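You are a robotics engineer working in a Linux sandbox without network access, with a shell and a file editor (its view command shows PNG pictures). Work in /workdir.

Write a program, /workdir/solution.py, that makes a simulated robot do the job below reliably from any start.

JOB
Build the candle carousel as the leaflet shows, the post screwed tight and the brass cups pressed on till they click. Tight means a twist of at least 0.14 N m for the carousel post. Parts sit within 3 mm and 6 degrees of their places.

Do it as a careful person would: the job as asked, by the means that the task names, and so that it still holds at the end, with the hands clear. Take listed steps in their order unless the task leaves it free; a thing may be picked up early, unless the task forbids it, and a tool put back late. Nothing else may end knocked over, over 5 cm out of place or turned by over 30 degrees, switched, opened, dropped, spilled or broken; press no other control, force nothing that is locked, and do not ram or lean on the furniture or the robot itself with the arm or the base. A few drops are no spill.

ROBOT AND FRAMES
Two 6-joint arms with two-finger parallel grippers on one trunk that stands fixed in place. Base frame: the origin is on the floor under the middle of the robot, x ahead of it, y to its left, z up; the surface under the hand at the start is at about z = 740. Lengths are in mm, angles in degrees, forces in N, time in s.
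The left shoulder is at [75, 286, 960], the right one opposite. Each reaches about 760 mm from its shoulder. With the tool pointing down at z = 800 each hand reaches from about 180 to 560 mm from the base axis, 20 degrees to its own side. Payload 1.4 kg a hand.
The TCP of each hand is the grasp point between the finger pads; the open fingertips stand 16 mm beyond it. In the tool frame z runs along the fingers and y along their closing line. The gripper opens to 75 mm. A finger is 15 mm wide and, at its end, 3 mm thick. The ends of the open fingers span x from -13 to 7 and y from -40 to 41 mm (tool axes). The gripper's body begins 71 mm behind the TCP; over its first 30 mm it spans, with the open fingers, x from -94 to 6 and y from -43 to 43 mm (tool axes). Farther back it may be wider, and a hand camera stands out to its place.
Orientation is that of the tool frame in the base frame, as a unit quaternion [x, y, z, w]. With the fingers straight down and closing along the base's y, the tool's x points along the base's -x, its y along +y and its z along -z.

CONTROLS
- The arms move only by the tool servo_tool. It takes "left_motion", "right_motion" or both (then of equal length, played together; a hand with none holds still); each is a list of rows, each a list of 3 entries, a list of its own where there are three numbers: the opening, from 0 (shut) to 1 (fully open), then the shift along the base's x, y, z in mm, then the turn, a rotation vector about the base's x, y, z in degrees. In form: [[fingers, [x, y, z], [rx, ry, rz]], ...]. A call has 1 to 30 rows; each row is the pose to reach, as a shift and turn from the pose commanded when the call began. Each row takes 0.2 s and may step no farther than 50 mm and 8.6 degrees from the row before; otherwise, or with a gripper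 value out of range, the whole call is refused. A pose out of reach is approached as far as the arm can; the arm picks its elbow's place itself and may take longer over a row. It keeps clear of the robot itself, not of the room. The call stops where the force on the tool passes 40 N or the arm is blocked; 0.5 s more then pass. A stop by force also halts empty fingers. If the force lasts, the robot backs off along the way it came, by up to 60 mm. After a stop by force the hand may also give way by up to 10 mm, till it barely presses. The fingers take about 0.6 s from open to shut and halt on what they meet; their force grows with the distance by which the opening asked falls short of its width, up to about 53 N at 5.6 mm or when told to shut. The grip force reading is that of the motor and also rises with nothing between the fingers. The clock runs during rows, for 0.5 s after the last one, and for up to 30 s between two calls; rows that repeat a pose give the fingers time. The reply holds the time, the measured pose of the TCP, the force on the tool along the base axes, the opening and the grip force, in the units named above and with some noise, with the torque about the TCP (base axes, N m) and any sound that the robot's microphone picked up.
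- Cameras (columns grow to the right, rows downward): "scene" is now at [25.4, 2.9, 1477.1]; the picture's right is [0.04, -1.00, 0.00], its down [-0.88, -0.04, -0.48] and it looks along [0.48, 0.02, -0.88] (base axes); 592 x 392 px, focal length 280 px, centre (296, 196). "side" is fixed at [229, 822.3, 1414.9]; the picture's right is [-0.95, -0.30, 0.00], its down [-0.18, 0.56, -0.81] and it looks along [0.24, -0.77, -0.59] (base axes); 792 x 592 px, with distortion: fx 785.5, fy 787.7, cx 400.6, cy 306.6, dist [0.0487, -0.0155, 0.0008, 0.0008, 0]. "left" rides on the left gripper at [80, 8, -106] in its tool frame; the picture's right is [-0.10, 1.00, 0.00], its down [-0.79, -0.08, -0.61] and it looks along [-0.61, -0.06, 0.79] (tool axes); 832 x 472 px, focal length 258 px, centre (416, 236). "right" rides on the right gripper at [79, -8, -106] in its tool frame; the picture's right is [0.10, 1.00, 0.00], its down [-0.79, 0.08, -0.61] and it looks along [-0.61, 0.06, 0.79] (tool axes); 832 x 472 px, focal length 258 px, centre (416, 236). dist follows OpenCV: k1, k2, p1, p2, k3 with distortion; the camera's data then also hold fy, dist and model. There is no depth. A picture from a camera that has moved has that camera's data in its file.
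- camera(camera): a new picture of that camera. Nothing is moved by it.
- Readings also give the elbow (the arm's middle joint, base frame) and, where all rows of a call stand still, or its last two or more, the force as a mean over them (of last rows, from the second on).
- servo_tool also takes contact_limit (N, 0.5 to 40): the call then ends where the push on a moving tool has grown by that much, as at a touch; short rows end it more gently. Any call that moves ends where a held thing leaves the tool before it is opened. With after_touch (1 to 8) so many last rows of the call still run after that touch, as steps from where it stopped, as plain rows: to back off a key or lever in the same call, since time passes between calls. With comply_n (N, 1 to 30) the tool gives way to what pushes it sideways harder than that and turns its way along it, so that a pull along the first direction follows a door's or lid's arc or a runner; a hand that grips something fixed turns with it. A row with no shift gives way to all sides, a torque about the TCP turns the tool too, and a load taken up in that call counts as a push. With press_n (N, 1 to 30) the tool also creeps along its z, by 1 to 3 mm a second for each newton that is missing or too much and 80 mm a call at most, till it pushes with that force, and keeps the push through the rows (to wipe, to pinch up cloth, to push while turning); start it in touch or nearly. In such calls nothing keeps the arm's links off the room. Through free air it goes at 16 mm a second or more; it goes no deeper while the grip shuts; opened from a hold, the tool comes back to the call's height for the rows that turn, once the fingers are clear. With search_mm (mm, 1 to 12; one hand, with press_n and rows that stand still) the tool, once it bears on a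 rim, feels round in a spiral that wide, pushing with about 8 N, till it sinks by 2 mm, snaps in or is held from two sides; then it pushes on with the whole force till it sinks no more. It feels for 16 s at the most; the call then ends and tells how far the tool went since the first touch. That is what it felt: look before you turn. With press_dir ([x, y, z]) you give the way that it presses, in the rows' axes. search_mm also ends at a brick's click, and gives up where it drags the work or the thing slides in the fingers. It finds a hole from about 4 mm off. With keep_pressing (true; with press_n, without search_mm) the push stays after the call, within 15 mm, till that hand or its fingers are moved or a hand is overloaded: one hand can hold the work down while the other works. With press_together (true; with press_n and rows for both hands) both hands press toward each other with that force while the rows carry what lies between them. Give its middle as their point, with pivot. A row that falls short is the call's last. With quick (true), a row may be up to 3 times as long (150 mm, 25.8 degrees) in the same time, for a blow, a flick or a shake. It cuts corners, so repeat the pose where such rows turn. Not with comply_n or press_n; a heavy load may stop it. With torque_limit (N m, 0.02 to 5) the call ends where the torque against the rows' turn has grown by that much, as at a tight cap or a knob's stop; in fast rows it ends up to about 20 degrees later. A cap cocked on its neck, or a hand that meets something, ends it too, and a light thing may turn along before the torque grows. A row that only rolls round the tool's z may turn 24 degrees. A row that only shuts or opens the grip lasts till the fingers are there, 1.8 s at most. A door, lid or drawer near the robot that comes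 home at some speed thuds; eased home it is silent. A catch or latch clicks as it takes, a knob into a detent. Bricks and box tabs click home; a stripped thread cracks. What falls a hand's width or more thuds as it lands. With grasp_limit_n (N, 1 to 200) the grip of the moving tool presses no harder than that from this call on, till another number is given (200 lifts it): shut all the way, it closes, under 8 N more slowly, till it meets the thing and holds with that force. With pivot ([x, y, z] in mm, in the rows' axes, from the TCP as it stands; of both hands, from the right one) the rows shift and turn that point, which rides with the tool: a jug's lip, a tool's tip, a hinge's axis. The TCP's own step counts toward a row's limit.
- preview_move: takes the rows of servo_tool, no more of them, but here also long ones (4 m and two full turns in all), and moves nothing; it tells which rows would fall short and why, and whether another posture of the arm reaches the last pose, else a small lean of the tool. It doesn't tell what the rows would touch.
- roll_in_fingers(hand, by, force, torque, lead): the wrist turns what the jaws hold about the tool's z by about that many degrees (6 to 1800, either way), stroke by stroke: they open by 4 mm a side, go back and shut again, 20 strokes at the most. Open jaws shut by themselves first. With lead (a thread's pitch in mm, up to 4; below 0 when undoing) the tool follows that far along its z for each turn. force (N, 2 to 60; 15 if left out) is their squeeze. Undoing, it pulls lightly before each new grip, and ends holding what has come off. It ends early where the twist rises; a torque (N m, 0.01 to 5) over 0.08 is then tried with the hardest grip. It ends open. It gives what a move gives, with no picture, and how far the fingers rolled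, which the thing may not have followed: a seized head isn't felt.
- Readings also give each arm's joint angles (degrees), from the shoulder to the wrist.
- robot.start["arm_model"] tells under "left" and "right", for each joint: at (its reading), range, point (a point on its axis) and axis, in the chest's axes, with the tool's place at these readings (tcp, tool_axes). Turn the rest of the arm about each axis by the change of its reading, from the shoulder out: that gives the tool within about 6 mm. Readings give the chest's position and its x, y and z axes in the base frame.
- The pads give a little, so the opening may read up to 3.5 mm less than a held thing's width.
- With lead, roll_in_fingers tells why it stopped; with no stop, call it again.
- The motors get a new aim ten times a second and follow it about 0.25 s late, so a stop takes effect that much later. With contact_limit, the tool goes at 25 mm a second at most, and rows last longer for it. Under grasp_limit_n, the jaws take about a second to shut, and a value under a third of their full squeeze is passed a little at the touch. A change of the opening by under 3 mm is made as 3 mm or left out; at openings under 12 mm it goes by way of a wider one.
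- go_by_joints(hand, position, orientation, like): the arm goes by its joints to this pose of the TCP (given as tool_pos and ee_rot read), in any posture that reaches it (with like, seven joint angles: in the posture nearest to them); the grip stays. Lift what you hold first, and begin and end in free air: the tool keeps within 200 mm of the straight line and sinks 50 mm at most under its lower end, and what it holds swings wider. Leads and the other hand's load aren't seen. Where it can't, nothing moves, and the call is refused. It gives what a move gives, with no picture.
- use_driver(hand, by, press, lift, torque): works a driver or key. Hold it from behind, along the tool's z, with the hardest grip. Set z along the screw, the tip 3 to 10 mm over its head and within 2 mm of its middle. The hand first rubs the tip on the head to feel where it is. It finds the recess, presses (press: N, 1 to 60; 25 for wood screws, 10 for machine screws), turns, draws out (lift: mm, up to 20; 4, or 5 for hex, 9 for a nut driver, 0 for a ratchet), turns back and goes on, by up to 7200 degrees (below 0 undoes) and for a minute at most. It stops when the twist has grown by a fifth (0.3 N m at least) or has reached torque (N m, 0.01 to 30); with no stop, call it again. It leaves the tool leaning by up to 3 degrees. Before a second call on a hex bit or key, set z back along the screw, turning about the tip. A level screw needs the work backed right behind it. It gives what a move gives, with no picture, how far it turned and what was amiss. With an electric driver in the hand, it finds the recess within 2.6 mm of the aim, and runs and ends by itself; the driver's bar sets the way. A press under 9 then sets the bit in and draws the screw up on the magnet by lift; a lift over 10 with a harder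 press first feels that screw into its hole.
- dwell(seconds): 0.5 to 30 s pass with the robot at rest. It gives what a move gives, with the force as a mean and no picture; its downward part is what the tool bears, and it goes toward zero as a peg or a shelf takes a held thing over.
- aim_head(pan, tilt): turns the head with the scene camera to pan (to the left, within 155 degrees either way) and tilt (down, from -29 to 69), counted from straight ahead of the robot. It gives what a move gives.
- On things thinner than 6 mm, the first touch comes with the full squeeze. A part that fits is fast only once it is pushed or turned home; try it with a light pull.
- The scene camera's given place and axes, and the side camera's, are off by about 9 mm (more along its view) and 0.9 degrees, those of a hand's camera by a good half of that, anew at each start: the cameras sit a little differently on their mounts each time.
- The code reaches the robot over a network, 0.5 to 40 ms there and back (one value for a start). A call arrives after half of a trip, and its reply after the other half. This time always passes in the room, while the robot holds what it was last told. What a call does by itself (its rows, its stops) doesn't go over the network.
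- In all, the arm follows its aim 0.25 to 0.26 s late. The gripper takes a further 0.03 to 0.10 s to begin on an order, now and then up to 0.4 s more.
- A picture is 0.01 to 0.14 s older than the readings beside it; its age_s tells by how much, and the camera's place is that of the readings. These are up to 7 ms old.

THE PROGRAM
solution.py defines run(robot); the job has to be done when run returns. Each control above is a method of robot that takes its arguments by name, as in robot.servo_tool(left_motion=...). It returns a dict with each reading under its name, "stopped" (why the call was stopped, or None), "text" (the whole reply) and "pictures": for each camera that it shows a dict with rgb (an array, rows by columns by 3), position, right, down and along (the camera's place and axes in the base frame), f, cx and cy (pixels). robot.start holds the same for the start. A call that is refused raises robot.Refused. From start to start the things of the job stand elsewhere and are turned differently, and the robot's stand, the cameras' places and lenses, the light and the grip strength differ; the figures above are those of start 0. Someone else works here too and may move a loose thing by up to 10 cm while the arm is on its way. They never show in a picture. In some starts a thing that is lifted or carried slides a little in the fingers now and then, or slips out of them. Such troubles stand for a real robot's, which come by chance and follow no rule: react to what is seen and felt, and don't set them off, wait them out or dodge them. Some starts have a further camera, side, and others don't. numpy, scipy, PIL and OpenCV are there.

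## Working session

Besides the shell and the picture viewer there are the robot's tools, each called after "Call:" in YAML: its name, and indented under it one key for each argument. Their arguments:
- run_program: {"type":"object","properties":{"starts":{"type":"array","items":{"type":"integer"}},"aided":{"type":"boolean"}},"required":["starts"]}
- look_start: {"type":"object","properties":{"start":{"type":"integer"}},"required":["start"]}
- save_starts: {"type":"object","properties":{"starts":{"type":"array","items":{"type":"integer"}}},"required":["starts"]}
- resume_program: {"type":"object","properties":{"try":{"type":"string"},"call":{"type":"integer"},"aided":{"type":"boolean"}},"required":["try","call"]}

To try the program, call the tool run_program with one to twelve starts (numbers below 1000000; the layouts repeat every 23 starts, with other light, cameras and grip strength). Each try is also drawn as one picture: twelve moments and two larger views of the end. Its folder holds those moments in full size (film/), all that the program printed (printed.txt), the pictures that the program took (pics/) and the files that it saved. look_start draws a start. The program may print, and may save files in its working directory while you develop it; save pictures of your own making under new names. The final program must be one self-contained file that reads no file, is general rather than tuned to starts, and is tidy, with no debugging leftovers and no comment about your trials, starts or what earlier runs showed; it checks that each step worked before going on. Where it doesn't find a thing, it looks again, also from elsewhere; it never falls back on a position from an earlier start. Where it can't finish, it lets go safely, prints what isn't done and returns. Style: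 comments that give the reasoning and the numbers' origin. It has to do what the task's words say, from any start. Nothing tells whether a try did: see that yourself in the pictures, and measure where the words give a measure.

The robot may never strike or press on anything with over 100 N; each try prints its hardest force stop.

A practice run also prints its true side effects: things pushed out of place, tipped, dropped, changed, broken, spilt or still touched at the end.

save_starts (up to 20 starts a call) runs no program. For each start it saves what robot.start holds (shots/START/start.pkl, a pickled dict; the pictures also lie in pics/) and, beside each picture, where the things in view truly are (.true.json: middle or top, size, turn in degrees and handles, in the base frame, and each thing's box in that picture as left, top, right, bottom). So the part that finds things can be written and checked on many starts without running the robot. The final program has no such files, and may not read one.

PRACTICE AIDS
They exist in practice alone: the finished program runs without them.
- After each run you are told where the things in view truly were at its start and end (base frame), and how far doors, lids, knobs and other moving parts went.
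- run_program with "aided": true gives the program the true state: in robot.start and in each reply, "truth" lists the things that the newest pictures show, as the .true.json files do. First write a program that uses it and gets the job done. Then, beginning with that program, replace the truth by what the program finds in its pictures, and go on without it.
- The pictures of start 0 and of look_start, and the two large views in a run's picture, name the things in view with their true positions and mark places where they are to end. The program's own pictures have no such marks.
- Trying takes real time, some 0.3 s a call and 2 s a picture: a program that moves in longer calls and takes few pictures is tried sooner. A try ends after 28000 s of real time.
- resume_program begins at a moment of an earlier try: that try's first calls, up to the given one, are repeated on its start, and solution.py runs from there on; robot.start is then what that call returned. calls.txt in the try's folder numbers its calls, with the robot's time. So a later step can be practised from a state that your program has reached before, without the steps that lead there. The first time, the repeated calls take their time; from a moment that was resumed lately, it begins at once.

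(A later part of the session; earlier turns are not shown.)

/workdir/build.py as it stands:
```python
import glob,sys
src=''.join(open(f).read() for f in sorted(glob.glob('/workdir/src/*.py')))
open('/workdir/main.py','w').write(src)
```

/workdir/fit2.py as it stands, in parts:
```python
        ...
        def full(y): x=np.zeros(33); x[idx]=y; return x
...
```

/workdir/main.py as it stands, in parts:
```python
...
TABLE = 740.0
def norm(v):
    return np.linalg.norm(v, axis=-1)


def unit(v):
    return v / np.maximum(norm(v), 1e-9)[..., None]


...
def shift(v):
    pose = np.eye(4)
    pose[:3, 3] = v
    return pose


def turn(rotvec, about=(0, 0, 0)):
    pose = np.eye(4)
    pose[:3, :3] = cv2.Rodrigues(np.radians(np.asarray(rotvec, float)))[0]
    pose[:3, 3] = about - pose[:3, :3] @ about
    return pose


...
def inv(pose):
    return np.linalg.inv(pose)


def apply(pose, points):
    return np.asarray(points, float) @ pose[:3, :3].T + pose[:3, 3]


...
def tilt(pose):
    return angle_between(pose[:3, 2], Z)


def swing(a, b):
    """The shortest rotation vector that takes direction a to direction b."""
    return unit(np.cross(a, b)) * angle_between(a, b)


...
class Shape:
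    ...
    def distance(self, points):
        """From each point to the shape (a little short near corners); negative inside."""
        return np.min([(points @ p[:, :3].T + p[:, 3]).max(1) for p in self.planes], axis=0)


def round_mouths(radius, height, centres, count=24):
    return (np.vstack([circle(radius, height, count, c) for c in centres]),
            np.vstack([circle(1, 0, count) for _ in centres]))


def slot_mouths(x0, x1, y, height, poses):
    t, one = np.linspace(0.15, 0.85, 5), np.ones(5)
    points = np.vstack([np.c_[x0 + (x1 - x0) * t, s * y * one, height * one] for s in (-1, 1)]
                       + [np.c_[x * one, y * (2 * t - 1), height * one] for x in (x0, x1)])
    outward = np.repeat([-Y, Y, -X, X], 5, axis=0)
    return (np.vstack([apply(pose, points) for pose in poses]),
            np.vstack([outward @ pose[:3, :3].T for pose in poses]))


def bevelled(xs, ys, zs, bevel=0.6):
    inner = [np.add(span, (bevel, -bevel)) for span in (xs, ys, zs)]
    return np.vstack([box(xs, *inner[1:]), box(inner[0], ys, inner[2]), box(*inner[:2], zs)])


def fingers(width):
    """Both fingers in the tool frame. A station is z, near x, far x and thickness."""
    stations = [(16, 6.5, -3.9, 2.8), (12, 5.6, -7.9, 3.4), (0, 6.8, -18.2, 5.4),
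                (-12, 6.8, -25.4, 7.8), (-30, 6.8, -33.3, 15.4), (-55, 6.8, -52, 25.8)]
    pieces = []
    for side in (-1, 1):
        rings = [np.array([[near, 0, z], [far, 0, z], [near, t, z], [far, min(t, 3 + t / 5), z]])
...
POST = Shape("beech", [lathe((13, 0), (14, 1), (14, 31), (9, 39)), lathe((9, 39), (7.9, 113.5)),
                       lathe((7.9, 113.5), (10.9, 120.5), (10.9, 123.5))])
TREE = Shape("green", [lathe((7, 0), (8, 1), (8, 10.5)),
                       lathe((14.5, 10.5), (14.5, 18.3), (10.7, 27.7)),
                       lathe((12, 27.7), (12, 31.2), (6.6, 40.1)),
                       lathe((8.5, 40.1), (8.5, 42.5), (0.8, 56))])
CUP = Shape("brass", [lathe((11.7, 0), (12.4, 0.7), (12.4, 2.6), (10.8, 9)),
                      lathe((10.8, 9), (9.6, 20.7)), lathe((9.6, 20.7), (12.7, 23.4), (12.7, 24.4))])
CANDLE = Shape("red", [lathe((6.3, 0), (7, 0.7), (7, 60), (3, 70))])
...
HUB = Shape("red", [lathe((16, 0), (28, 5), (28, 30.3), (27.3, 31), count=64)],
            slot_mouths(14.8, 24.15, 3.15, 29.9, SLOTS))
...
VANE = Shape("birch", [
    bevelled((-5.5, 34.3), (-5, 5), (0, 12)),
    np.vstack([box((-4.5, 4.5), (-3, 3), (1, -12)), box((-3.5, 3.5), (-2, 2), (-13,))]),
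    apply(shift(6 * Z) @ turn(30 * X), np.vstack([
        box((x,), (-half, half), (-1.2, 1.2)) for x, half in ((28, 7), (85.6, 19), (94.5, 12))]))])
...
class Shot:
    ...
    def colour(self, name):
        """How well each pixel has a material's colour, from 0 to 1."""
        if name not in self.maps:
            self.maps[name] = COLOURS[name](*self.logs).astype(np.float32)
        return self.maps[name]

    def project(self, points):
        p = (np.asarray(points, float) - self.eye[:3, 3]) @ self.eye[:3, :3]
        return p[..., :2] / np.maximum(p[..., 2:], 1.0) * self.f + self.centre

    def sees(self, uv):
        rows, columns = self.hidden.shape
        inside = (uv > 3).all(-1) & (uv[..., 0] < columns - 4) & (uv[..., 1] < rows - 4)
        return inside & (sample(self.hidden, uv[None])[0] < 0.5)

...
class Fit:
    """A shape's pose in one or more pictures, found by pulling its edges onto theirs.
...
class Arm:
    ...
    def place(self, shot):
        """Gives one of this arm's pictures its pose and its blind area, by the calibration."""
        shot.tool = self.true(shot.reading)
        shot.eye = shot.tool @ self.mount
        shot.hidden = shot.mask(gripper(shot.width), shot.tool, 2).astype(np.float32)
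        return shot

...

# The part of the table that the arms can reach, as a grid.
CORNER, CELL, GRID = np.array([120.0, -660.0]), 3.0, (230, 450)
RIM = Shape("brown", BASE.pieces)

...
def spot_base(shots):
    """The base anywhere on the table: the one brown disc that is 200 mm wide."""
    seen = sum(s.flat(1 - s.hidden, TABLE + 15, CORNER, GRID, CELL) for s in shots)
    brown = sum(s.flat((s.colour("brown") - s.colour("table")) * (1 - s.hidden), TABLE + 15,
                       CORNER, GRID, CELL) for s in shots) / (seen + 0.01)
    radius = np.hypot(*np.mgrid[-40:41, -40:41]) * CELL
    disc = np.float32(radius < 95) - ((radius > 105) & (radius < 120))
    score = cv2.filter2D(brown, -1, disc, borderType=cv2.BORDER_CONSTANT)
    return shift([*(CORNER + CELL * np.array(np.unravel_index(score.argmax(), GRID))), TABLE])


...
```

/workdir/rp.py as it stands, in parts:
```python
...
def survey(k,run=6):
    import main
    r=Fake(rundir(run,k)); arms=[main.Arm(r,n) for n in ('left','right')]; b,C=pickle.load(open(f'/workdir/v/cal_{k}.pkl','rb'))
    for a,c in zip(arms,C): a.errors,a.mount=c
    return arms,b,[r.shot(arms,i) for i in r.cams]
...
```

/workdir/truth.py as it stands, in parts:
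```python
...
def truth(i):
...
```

```bash
cd /workdir; export OMP_NUM_THREADS=1; python - <<'E'
s=open('src/b_shapes.py').read()
s=s.replace('''        return np.min([(points @ p[:, :3].T + p[:, 3]).max(1) for p in self.planes], axis=0)
''','''        return np.min([(points @ p[:, :3].T + p[:, 3]).max(1) for p in self.planes], axis=0)

    def scatter(self, nearest, farthest, count):
        """Evenly spread points whose distance from the shape lies in a range."""
        points = np.random.default_rng(0).uniform(self.corners.min(0) - farthest,
                                                  self.corners.max(0) + farthest, (40000, 3))
        distance = self.distance(points)
        points = points[(distance > nearest) & (distance < farthest)]
        chosen, apart = [], np.full(len(points), np.inf)
        for _ in range(count):
            chosen.append(points[apart.argmax()])
            apart = np.minimum(apart, norm(points - chosen[-1]))
        return np.array(chosen)

    @cached_property
    def core(self):
        return self.scatter(-99, -0.8, 60)

    @cached_property
    def halo(self):
        return self.scatter(4, 8, 80)

    @cached_property
    def skin(self):
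        """Points about 4 mm apart on the surface, for checking clearance."""
        area = sum(ConvexHull(piece).area for piece in self.pieces)
        return self.scatter(-1.5, 0.3, min(int(area / 16), 2500))
''')
open('src/b_shapes.py','w').write(s)
s=open('src/e_calibrate.py').read()
s=s.replace('''# The part of the table that the arms can reach, as a grid.
CORNER, CELL, GRID = np.array([120.0, -660.0]), 3.0, (230, 450)
''','''# The part of the table that the arms can reach, as a grid.
CORNER, CELL, GRID = np.array([120.0, -680.0]), 4.0, (180, 360)
''').replace("np.mgrid[-40:41, -40:41]","np.mgrid[-30:31, -30:31]")
open('src/e_calibrate.py','w').write(s)
E
cat > src/f_parts.py <<'E'


# ---------------------------------------------------------------------------------------------
# The kinds of parts, and finding them
# ---------------------------------------------------------------------------------------------

def leaning(angle):
    """Which way is up, in a round part's frame, when its axis leans by this much."""
    return apply(turn(angle * Y), Z)


class Kind:
    """`rests` are the ways a part can lie: which way is up in its frame, and the heights of
    its lowest point above the table (on a rack or on the base it is not 0). They are the faces
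    of the part's hull that have its centre of mass above them."""

    def __init__(self, name, shape, count, rests):
        self.name, self.shape, self.count, self.rests = name, shape, count, rests
        self.round = shape is not VANE

    def resting(self, up, yaw=0.0, place=(0, 0), height=0.0):
        """The pose in which the part rests with its middle over a place."""
        up = unit(np.array(up, float))
        pose = turn(yaw * Z) @ turn(swing(up, Z) if up[2] > -0.999 else 180 * X)
        return shift([*(place - apply(pose, self.shape.middle)[:2]),
                      TABLE + height - apply(pose, self.shape.corners)[:, 2].min()]) @ pose


ON_SIDE, BLADE_FLAT = (0.106, -0.982, 0.159), (-0.16, -0.54, 0.83)  # the usual rests of a vane
KINDS = {kind.name: kind for kind in (
    Kind("post", POST, 1, [(Z, [0]), (leaning(92), [0, 20])]),
    Kind("tree", TREE, 4, [(Z, [0, 20]), (leaning(101), [0, 20])]),
    Kind("cup", CUP, 4, [(Z, [0, 20]), (leaning(90), [0, 20]), (-Z, [0, 20])]),
    Kind("candle", CANDLE, 4, [(Z, [0, 6]), (leaning(90), [0, 20])]),
    Kind("hub", HUB, 1, [(Z, [0, 20]), (leaning(90), [0]), (-Z, [0, 20])]),
    Kind("vane", VANE, 6, [(ON_SIDE, [0, 20]), (BLADE_FLAT, [0, 10, 20]), ((-0.05, 0, 1), [11]),
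                           ((0.132, 0.991, 0), [0]), ((-0.1, 0.5, -0.86), [0, 20])]))}
LEVELS = np.arange(0, 133, CELL)  # heights above the table; the post's wood ends at 124


class Survey:
    """Several pictures merged into a grid of small cubes over the table.

    For each colour a cube holds the pictures' vote, from 1 (all show that colour there) to -1
    (all show bare table behind it). Any other colour may be something in the way, so it counts
    only a third against.
    """

    def __init__(self, shots):
        self.shots = shots
        names = ["table", "brown", "beech", "green", "brass", "red", "birch"]
        sums = np.zeros((len(LEVELS), *GRID, len(names) + 1), np.float32)
        cells = CORNER + CELL * np.moveaxis(np.indices(GRID), 0, -1)
        self.bare = np.zeros(GRID, np.float32)
        for shot in shots:
            seen = 1 - shot.hidden
            layers = np.dstack([shot.colour(name) * seen for name in names] + [seen])
            nearness = np.float32(200**2 / (200**2 + norm(cells - shot.eye[:2, 3]) ** 2))
            for k, level in enumerate(LEVELS):
                flat = np.dstack([shot.flat(layers[..., c:c + 4].copy(), TABLE + level, CORNER,
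                                            GRID, CELL) for c in (0, 4)])
                sums[k] += flat * nearness[..., None]
                if k == 0:
                    self.bare += flat[..., 0] * nearness
        self.shares = dict(zip(names, np.moveaxis(sums[..., :-1] / (sums[..., -1:] + 0.05), -1, 0)))

    def votes(self, colour):
        own, table = self.shares[colour], self.shares["table"]
        return own - table - (1 - own - table) / 3

    def guesses(self, kind):
        """Resting poses in which a kind's shape covers its colour and little else, best first."""
        votes = self.votes(kind.shape.colour)
        seeds = np.argwhere(votes[:12].max(0) > 0.25)
        votes = np.pad(votes, ((0, 30), (30, 30), (30, 30)), constant_values=-1)
        strides = np.array([votes.shape[2], 1, votes[0].size])
        anchors = (seeds + 30) @ strides[:2]
        guesses = []
        for rest, (up, heights) in enumerate(kind.rests):
            yaws = [0] if kind.round and abs(up[2]) > 0.99 else range(0, 360, 8)
            poses = [kind.resting(up, yaw, height=h) for h in heights for yaw in yaws]
            scores = np.zeros((len(poses), len(seeds)))
            for score, pose in zip(scores, poses):
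                for points, sign in ((kind.shape.core, 1), (kind.shape.halo, -1)):
                    cubes = np.rint((apply(pose, points) - TABLE * Z) / CELL).astype(int)
                    cubes = cubes[cubes[:, 2] >= 0]
                    score += sign * votes.ravel()[anchors[:, None] + cubes @ strides].mean(1)
            best, left = scores.argmax(0), scores.max(0)
            for _ in range(kind.count + 4):
                if not len(left) or left.max() < 0.45:
                    break
                k = left.argmax()
                guesses.append((left[k], shift([*(CORNER + CELL * seeds[k]), 0]) @ poses[best[k]]))
                left[norm(seeds - seeds[k]) * CELL < 20] = 0
        return sorted(guesses, key=lambda guess: -guess[0])

    def confirm(self, kind, pose):
        """Fits a guess to the pictures that show it best; returns the pose and how well it fits."""
        core = apply(pose, kind.shape.core)
        showing = [(s.sees(s.project(core)).mean() - norm(s.eye[:3, 3] - core[0]) / 1000, k)
                   for k, s in enumerate(self.shots) if s.sees(s.project(core)).mean() > 0.7]
        shots = [self.shots[k] for _, k in sorted(showing, reverse=True)[:4]]
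        if not shots:
            return pose, 0.0
        lean = 1 if kind.round and tilt(pose) < 1 else 6
        pose = Fit(shots, kind.shape, pose, [4, 4, 3, lean, lean, 6], (5, 3, 2)).pose
        shares = sorted(Fit([s], kind.shape, pose, [1.5, 1.5, 1.5, 1, 1, 1], (3, 2)).share
                        for s in shots)
        return pose, np.mean(shares[-3:])

    def find(self, kind):
        """The poses of the parts of one kind, the surest first."""
        checked = []
        for score, pose in self.guesses(kind):
            rivals = [c for c in checked if overlap(kind, pose, c[1])]
            if not rivals or max(c[2] for c in rivals) < score + 0.3:
                pose, share = self.confirm(kind, pose)
                checked.append((score + 2 * share, pose, score, share))
        found = []
        for merit, pose, score, share in sorted(checked, key=lambda c: -c[0]):
            if not any(overlap(kind, pose, other[0]) for other in found):
                found.append((pose, score, share))
        return found


def overlap(kind, pose, other):
    return (kind.shape.distance(apply(inv(other) @ pose, kind.shape.core)) < 4).mean() > 0.25
E
python build.py; cat > t.py <<'E'
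from main import *
import rp,vw,time,truth,sys
for k in map(int,sys.argv[1:]):
    arms,b,S=rp.survey(k); t=time.time(); sv=Survey(S[:7]+S[12:19]); print(k,'%.1f'%(time.time()-t)); T=truth.truth(k)
    for n,K in KINDS.items():
        t=time.time(); F=sv.find(K); o=[]
        for pose,sc,sh in F[:K.count+2]:
            m=apply(pose,K.shape.middle); c=[np.array(x['centre']) for x in T if n in x['name'].split()]
            o.append('%.2f/%.2f t%d %s'%(sc,sh,tilt(pose),'e%.0f'%min(norm(m-x) for x in c) if c and min(norm(m-x) for x in c)<15 else m.astype(int)))
        print('  ',n,'%.1fs'%(time.time()-t),' | '.join(o[:K.count]),'   ##',*o[K.count:])
E
python t.py 0 3 4 & python t.py 8 12 19 > o2.txt; wait; cat o2.txt
```

```text
0 8.2
   post 0.8s 0.82/0.95 t0 [ 497 -142  798]    ## 0.58/0.36 t99 [568 371 746] 0.54/0.34 t86 [ 515 -294  751]
   tree 1.0s 1.31/1.00 t0 e5 | 1.27/1.00 t1 e5 | 1.18/1.00 t0 e1 | 1.09/0.99 t0 e1    ##
   cup 1.6s 1.24/0.96 t0 [ 259 -283  747] | 1.20/0.92 t0 [ 349 -176  748] | 1.01/0.93 t0 [629 -63 752] | 0.92/0.92 t0 [ 641 -150  751]    ## 0.94/0.53 t92 [284 590 746] 1.01/0.48 t94 [323 588 749]
   candle 0.7s 0.87/0.74 t1 e6 | 0.89/0.70 t0 e7 | 0.82/0.69 t0 e7 | 0.84/0.67 t0 e6    ## 0.57/0.27 t91 [404 351 749] 0.49/0.31 t0 [402 355 783]
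   hub 0.5s 1.06/0.96 t178 e6    ##
   vane 4.3s 1.23/0.97 t79 e3 | 1.00/1.00 t80 e4 | 0.99/0.98 t79 e5 | 0.97/0.98 t32 e2 | 1.15/0.86 t81 e3 | 0.89/0.98 t80 e2    ## 0.70/0.46 t7 [599 235 763] 0.65/0.34 t2 e14
3 9.6
   post 0.5s 0.76/0.96 t0 [ 566 -150  800]    ## 0.61/0.40 t90 [ 456 -306  749] 0.53/0.28 t91 [537  83 751]
   tree 0.7s 1.25/1.00 t0 e2 | 1.33/0.95 t0 e3 | 1.25/0.98 t0 e5 | 1.17/0.99 t0 e2    ## 0.52/0.54 t0 [ 364 -276  783]
   cup 1.3s 1.18/0.97 t0 [ 377 -209  748] | 1.14/0.91 t0 [ 279 -225  748] | 1.01/0.91 t0 [583 -46 753] | 1.15/0.84 t0 [ 358 -349  749]    ## 1.06/0.60 t85 [279 451 747] 1.05/0.49 t86 [239 451 747]
   candle 0.5s 0.85/0.67 t0 e7 | 0.83/0.68 t0 e9 | 0.75/0.69 t0 e6 | 0.83/0.64 t0 e8    ## 0.60/0.20 t91 [279 205 744] 0.61/0.18 t85 [316 207 748]
   hub 0.3s 1.00/0.98 t0 e2    ##
   vane 2.7s 1.11/0.92 t80 e2 | 0.92/0.98 t80 e1 | 0.96/0.95 t2 e2 | 1.06/0.89 t83 e2 | 0.95/0.93 t1 e2 | 1.10/0.85 t79 e2    ## 0.68/0.44 t15 e12 0.53/0.26 t7 [546 124 767]
4 8.1
   post 0.4s 0.82/0.96 t0 [523 -89 799]    ## 0.58/0.35 t84 [ 549 -206  751] 0.48/0.23 t103 [302  26 754]
   tree 0.5s 1.16/1.00 t0 e5 | 1.11/0.99 t0 e4 | 0.94/0.98 t0 e1 | 1.06/0.81 t0 e4    ## 0.47/0.05 t0 [ 373 -280  788]
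   cup 0.8s 1.32/0.99 t1 [364 -94 749] | 1.19/0.97 t0 [ 351 -201  749] | 1.19/0.97 t0 [ 439 -183  749] | 0.99/0.90 t0 [ 643 -242  750]    ## 0.99/0.41 t94 [324 632 748] 1.02/0.38 t92 [324 547 749]
   candle 0.4s 0.82/0.71 t0 e6 | 0.83/0.69 t0 e7 | 0.82/0.69 t0 e5 | 0.77/0.70 t0 e7    ## 0.68/0.34 t0 [268 -96 773] 0.50/0.35 t90 [ 603 -176  749]
   hub 0.2s 1.09/0.96 t0 e2    ##
   vane 2.7s 1.15/0.94 t79 e5 | 1.07/0.97 t78 e6 | 1.09/0.94 t78 e6 | 0.96/0.99 t75 e5 | 0.91/0.90 t5 e4 | 1.03/0.78 t78 e4    ## 0.73/0.49 t12 [555 436 763] 0.56/0.28 t18 [455 383 761]
8 7.5
   post 0.5s 0.81/0.97 t0 [ 587 -217  799]    ## 0.60/0.29 t92 [ 517 -399  751]
   tree 0.9s 1.27/0.99 t0 e4 | 1.25/0.99 t0 e5 | 1.21/1.00 t0 e4 | 1.02/0.94 t0 e9    ## 0.46/0.16 t0 [ 585 -445  787]
   cup 1.5s 1.28/0.95 t0 [ 296 -384  748] | 1.29/0.91 t0 [ 346 -443  749] | 1.11/0.97 t0 [ 412 -250  748] | 1.07/0.86 t0 [ 606 -140  749]    ## 1.03/0.55 t98 [330 488 745] 1.01/0.51 t84 [291 401 746]
   candle 0.7s 0.88/0.71 t0 e7 | 0.84/0.70 t0 e9 | 0.81/0.71 t0 e7 | 0.86/0.67 t0 e10    ## 0.53/0.25 t1 [376  41 774] 0.47/0.21 t0 [372  60 778]
   hub 0.5s 1.05/0.99 t1 e1    ##
   vane 3.2s 1.10/0.99 t79 e2 | 1.24/0.90 t79 e4 | 1.06/0.99 t79 e3 | 0.94/0.93 t2 e2 | 0.94/0.92 t2 e1 | 0.87/0.93 t2 e3    ## 0.86/0.62 t77 [623 137 767] 0.67/0.40 t85 [490 230 755]
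12 10.1
   post 0.5s 0.82/0.95 t0 [587  13 799]    ## 0.62/0.30 t86 [504 -82 750] 0.61/0.20 t86 [451 423 753]
   tree 0.4s 1.20/0.99 t0 e4 | 1.20/0.99 t0 e4 | 1.29/0.94 t0 e4 | 1.22/0.94 t0 e3    ##
   cup 0.7s 1.35/0.96 t0 [ 291 -111  749] | 1.15/0.95 t0 [ 409 -176  750] | 1.06/0.92 t0 [587  98 752] | 1.04/0.89 t0 [597 -63 749]    ## 1.01/0.45 t95 [327 649 751] 0.94/0.45 t90 [287 650 751]
   candle 0.4s 0.86/0.68 t0 e6 | 0.86/0.67 t0 e6 | 0.83/0.68 t0 e7 | 0.81/0.65 t0 e7    ## 0.52/0.29 t99 [589 267 766] 0.60/0.20 t98 [633 270 748]
   hub 0.3s 0.89/0.98 t0 e2    ##
   vane 2.6s 1.09/0.99 t79 e5 | 1.02/0.98 t79 e3 | 0.96/0.99 t81 e4 | 0.93/0.94 t80 e4 | 0.95/0.91 t0 e4 | 0.90/0.92 t2 e5    ## 0.72/0.39 t21 [628 479 756] 0.66/0.29 t40 [616 449 765]
19 8.3
   post 0.3s 0.84/0.95 t0 [ 530 -110  800]    ## 0.63/0.43 t88 [ 452 -255  752] 0.53/0.28 t96 [685 265 755]
   tree 0.5s 1.24/1.00 t0 e6 | 1.19/1.00 t0 e5 | 1.17/1.00 t0 e5 | 1.14/0.99 t0 e6    ##
   cup 0.9s 1.27/0.89 t0 [ 198 -274  747] | 1.33/0.85 t0 [ 307 -131  751] | 1.24/0.87 t0 [ 412 -136  749] | 1.12/0.85 t0 [ 274 -187  749]    ## 1.08/0.48 t95 [274 584 753] 1.10/0.41 t93 [275 501 751]
   candle 0.5s 0.84/0.69 t0 e7 | 0.90/0.66 t0 e7 | 0.77/0.65 t0 e7 | 0.79/0.62 t0 e5    ## 0.53/0.24 t1 [416 -40 779] 0.48/0.21 t0 [429 -70 774]
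   hub 0.2s 1.03/0.99 t1 e3    ##
   vane 2.7s 1.07/0.94 t80 e3 | 1.08/0.92 t80 e5 | 0.89/0.99 t80 e3 | 1.10/0.87 t78 e3 | 1.02/0.85 t80 e4 | 0.87/0.92 t1 e5    ## 0.57/0.41 t11 [433 346 763] 0.47/0.25 t8 [248 246 761]
```

```bash
cd /workdir; ls; wc -l src/*.py; cat src/a_frames.py src/b_shapes.py
```

```text
__pycache__
build.py
col.py
dev.py
fing.py
fit0.py
fit1.py
fit2.py
geo.py
geo1.py
geo2.py
geo3.py
geo4.py
geo5.py
geo6.py
kin0.py
main.py
o2.txt
pics
rec.py
rp.py
runs
shots
solution.py
src
start0
t.py
t2.py
t3.py
truth.py
v
vw.py
  102 src/a_frames.py
  129 src/b_shapes.py
  239 src/c_vision.py
  206 src/d_arm.py
  103 src/e_calibrate.py
  127 src/f_parts.py
  906 total
"""Builds the candle carousel in the leaflet's order: post, trees, cups, candles, hub, vanes.

The motors' readings miss the true hand by degrees, so everything rests on the hand cameras:
the arms are first calibrated on the carousel's base, every part is found by fitting its shape
to pictures, and each part is steered onto its seat with both of them in one picture.
Lengths are in mm, angles in degrees, and a pose is a 4 x 4 matrix.
"""
import itertools
from functools import cached_property

import cv2
import numpy as np
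from scipy import ndimage
from scipy.optimize import least_squares
from scipy.spatial import ConvexHull, cKDTree
from scipy.spatial.transform import Rotation


class Trouble(Exception):
    """One attempt at a step went wrong; the caller may look again and retry."""


# ---------------------------------------------------------------------------------------------
# Poses
# ---------------------------------------------------------------------------------------------

X, Y, Z = np.eye(3)
TABLE = 740.0


def norm(v):
    return np.linalg.norm(v, axis=-1)


def unit(v):
    return v / np.maximum(norm(v), 1e-9)[..., None]


def wrap(angle, period=360.0):
    return (angle + period / 2) % period - period / 2


def ramp(x, zero, one):
    return np.clip((x - zero) / (one - zero), 0, 1)


def shift(v):
    pose = np.eye(4)
    pose[:3, 3] = v
    return pose


def turn(rotvec, about=(0, 0, 0)):
    pose = np.eye(4)
    pose[:3, :3] = cv2.Rodrigues(np.radians(np.asarray(rotvec, float)))[0]
    pose[:3, 3] = about - pose[:3, :3] @ about
    return pose


def twist(step, about):
    """A turn by step[3:] about a point, then a shift by step[:3]."""
    return shift(step[:3]) @ turn(step[3:], about)


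def inv(pose):
    return np.linalg.inv(pose)


def apply(pose, points):
    return np.asarray(points, float) @ pose[:3, :3].T + pose[:3, 3]


def rotvec(pose):
    return Rotation.from_matrix(pose[..., :3, :3]).as_rotvec(degrees=True)


def gap(to, start, point=(0, 0, 0)):
    """The twist from one pose to another, about a point given in the body's own frame."""
    return np.r_[apply(to, point) - apply(start, point), rotvec(to @ inv(start))]


def heading(v):
    return np.degrees(np.arctan2(v[1], v[0]))


def angle_between(a, b):
    return np.degrees(np.arctan2(norm(np.cross(a, b)), np.dot(a, b)))


def tilt(pose):
    return angle_between(pose[:3, 2], Z)


def swing(a, b):
    """The shortest rotation vector that takes direction a to direction b."""
    return unit(np.cross(a, b)) * angle_between(a, b)


def tool_pose(position, yaw=0.0, pitch=0.0, roll=0.0):
    """Fingers down, the camera looking along yaw; pitch leans the fingertips that way."""
    return (shift(position) @ turn(yaw * Z) @ turn(roll * X) @ turn(-pitch * Y)
            @ np.diag([-1.0, 1, -1, 1]))


# ---------------------------------------------------------------------------------------------
# Shapes. All sizes were measured in close pictures. A round part's origin is the middle of its
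# underside, with z along its axis.
# ---------------------------------------------------------------------------------------------

def circle(radius, height, count=32, centre=(0, 0)):
    a = np.radians(np.arange(count) * 360 / count)
    return np.c_[centre[0] + radius * np.cos(a), centre[1] + radius * np.sin(a),
                 np.full(count, float(height))]


def lathe(*profile, count=32, centre=(0, 0)):
    """A convex turned piece, from (radius, height) pairs."""
    return np.vstack([circle(r, z, count, centre) for r, z in profile])


def box(xs, ys, zs):
    return np.array(list(itertools.product(xs, ys, zs)), float)


def polar(radius, angle):
    return radius * np.array([np.cos(np.radians(angle)), np.sin(np.radians(angle))])


class Shape:
    """A union of convex pieces in one colour, perhaps with dark holes that open upwards."""

    def __init__(self, colour, pieces, mouths=None):
        self.colour, self.pieces, self.mouths = colour, pieces, mouths
        self.corners = np.vstack(pieces) if pieces else mouths[0]
        self.middle = (self.corners.min(0) + self.corners.max(0)) / 2

    @cached_property
    def planes(self):
        return [np.unique(ConvexHull(piece).equations.round(4), axis=0) for piece in self.pieces]

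    def distance(self, points):
        """From each point to the shape (a little short near corners); negative inside."""
        return np.min([(points @ p[:, :3].T + p[:, 3]).max(1) for p in self.planes], axis=0)

    def scatter(self, nearest, farthest, count):
        """Evenly spread points whose distance from the shape lies in a range."""
        points = np.random.default_rng(0).uniform(self.corners.min(0) - farthest,
                                                  self.corners.max(0) + farthest, (40000, 3))
        distance = self.distance(points)
        points = points[(distance > nearest) & (distance < farthest)]
        chosen, apart = [], np.full(len(points), np.inf)
        for _ in range(count):
            chosen.append(points[apart.argmax()])
            apart = np.minimum(apart, norm(points - chosen[-1]))
        return np.array(chosen)

    @cached_property
    def core(self):
        return self.scatter(-99, -0.8, 60)

    @cached_property
    def halo(self):
        return self.scatter(4, 8, 80)

    @cached_property
    def skin(self):
        """Points about 4 mm apart on the surface, for checking clearance."""
        area = sum(ConvexHull(piece).area for piece in self.pieces)
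        return self.scatter(-1.5, 0.3, min(int(area / 16), 2500))


def round_mouths(radius, height, centres, count=24):
    return (np.vstack([circle(radius, height, count, c) for c in centres]),
            np.vstack([circle(1, 0, count) for _ in centres]))


def slot_mouths(x0, x1, y, height, poses):
    t, one = np.linspace(0.15, 0.85, 5), np.ones(5)
    points = np.vstack([np.c_[x0 + (x1 - x0) * t, s * y * one, height * one] for s in (-1, 1)]
                       + [np.c_[x * one, y * (2 * t - 1), height * one] for x in (x0, x1)])
    outward = np.repeat([-Y, Y, -X, X], 5, axis=0)
    return (np.vstack([apply(pose, points) for pose in poses]),
            np.vstack([outward @ pose[:3, :3].T for pose in poses]))


def bevelled(xs, ys, zs, bevel=0.6):
    inner = [np.add(span, (bevel, -bevel)) for span in (xs, ys, zs)]
    return np.vstack([box(xs, *inner[1:]), box(inner[0], ys, inner[2]), box(*inner[:2], zs)])


def fingers(width):
    """Both fingers in the tool frame. A station is z, near x, far x and thickness."""
    stations = [(16, 6.5, -3.9, 2.8), (12, 5.6, -7.9, 3.4), (0, 6.8, -18.2, 5.4),
                (-12, 6.8, -25.4, 7.8), (-30, 6.8, -33.3, 15.4), (-55, 6.8, -52, 25.8)]
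    pieces = []
    for side in (-1, 1):
        rings = [np.array([[near, 0, z], [far, 0, z], [near, t, z], [far, min(t, 3 + t / 5), z]])
                 * [1, side, 1] + side * width / 2 * Y for z, near, far, t in stations]
        pieces += [np.vstack(rings[a:b]) for a, b in ((0, 3), (2, 4), (3, 5), (4, 6))]
    return Shape("dark", pieces)


def gripper(width):
    """All of the hand that its own camera sees: fingers, their sliders and the body."""
    slider = width / 2 + 28
    return Shape("dark", fingers(width).pieces + [box((-70, 8), (-slider, slider), (-72, -55)),
                                                  box((-94, 10), (-50, 50), (-125, -62))])


HOLES = [polar(54, 45 + 90 * k) for k in range(4)]
PINS = [polar(78, 90 * k) for k in range(4)]
BASE = Shape("brown", [lathe((98, 0), (100, 2.2), (100, 17), (97, 20), count=96)],
             round_mouths(8.4, 19, HOLES))
POST = Shape("beech", [lathe((13, 0), (14, 1), (14, 31), (9, 39)), lathe((9, 39), (7.9, 113.5)),
                       lathe((7.9, 113.5), (10.9, 120.5), (10.9, 123.5))])
TREE = Shape("green", [lathe((7, 0), (8, 1), (8, 10.5)),
                       lathe((14.5, 10.5), (14.5, 18.3), (10.7, 27.7)),
                       lathe((12, 27.7), (12, 31.2), (6.6, 40.1)),
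                       lathe((8.5, 40.1), (8.5, 42.5), (0.8, 56))])
CUP = Shape("brass", [lathe((11.7, 0), (12.4, 0.7), (12.4, 2.6), (10.8, 9)),
                      lathe((10.8, 9), (9.6, 20.7)), lathe((9.6, 20.7), (12.7, 23.4), (12.7, 24.4))])
CANDLE = Shape("red", [lathe((6.3, 0), (7, 0.7), (7, 60), (3, 70))])
SLOTS = [turn(60 * k * Z) for k in range(6)]
HUB = Shape("red", [lathe((16, 0), (28, 5), (28, 30.3), (27.3, 31), count=64)],
            slot_mouths(14.8, 24.15, 3.15, 29.9, SLOTS))
# A vane's origin is where the tenon leaves the bar; x runs out to the blade, the tenon along -z.
VANE = Shape("birch", [
    bevelled((-5.5, 34.3), (-5, 5), (0, 12)),
    np.vstack([box((-4.5, 4.5), (-3, 3), (1, -12)), box((-3.5, 3.5), (-2, 2), (-13,))]),
    apply(shift(6 * Z) @ turn(30 * X), np.vstack([
        box((x,), (-half, half), (-1.2, 1.2)) for x, half in ((28, 7), (85.6, 19), (94.5, 12))]))])
```

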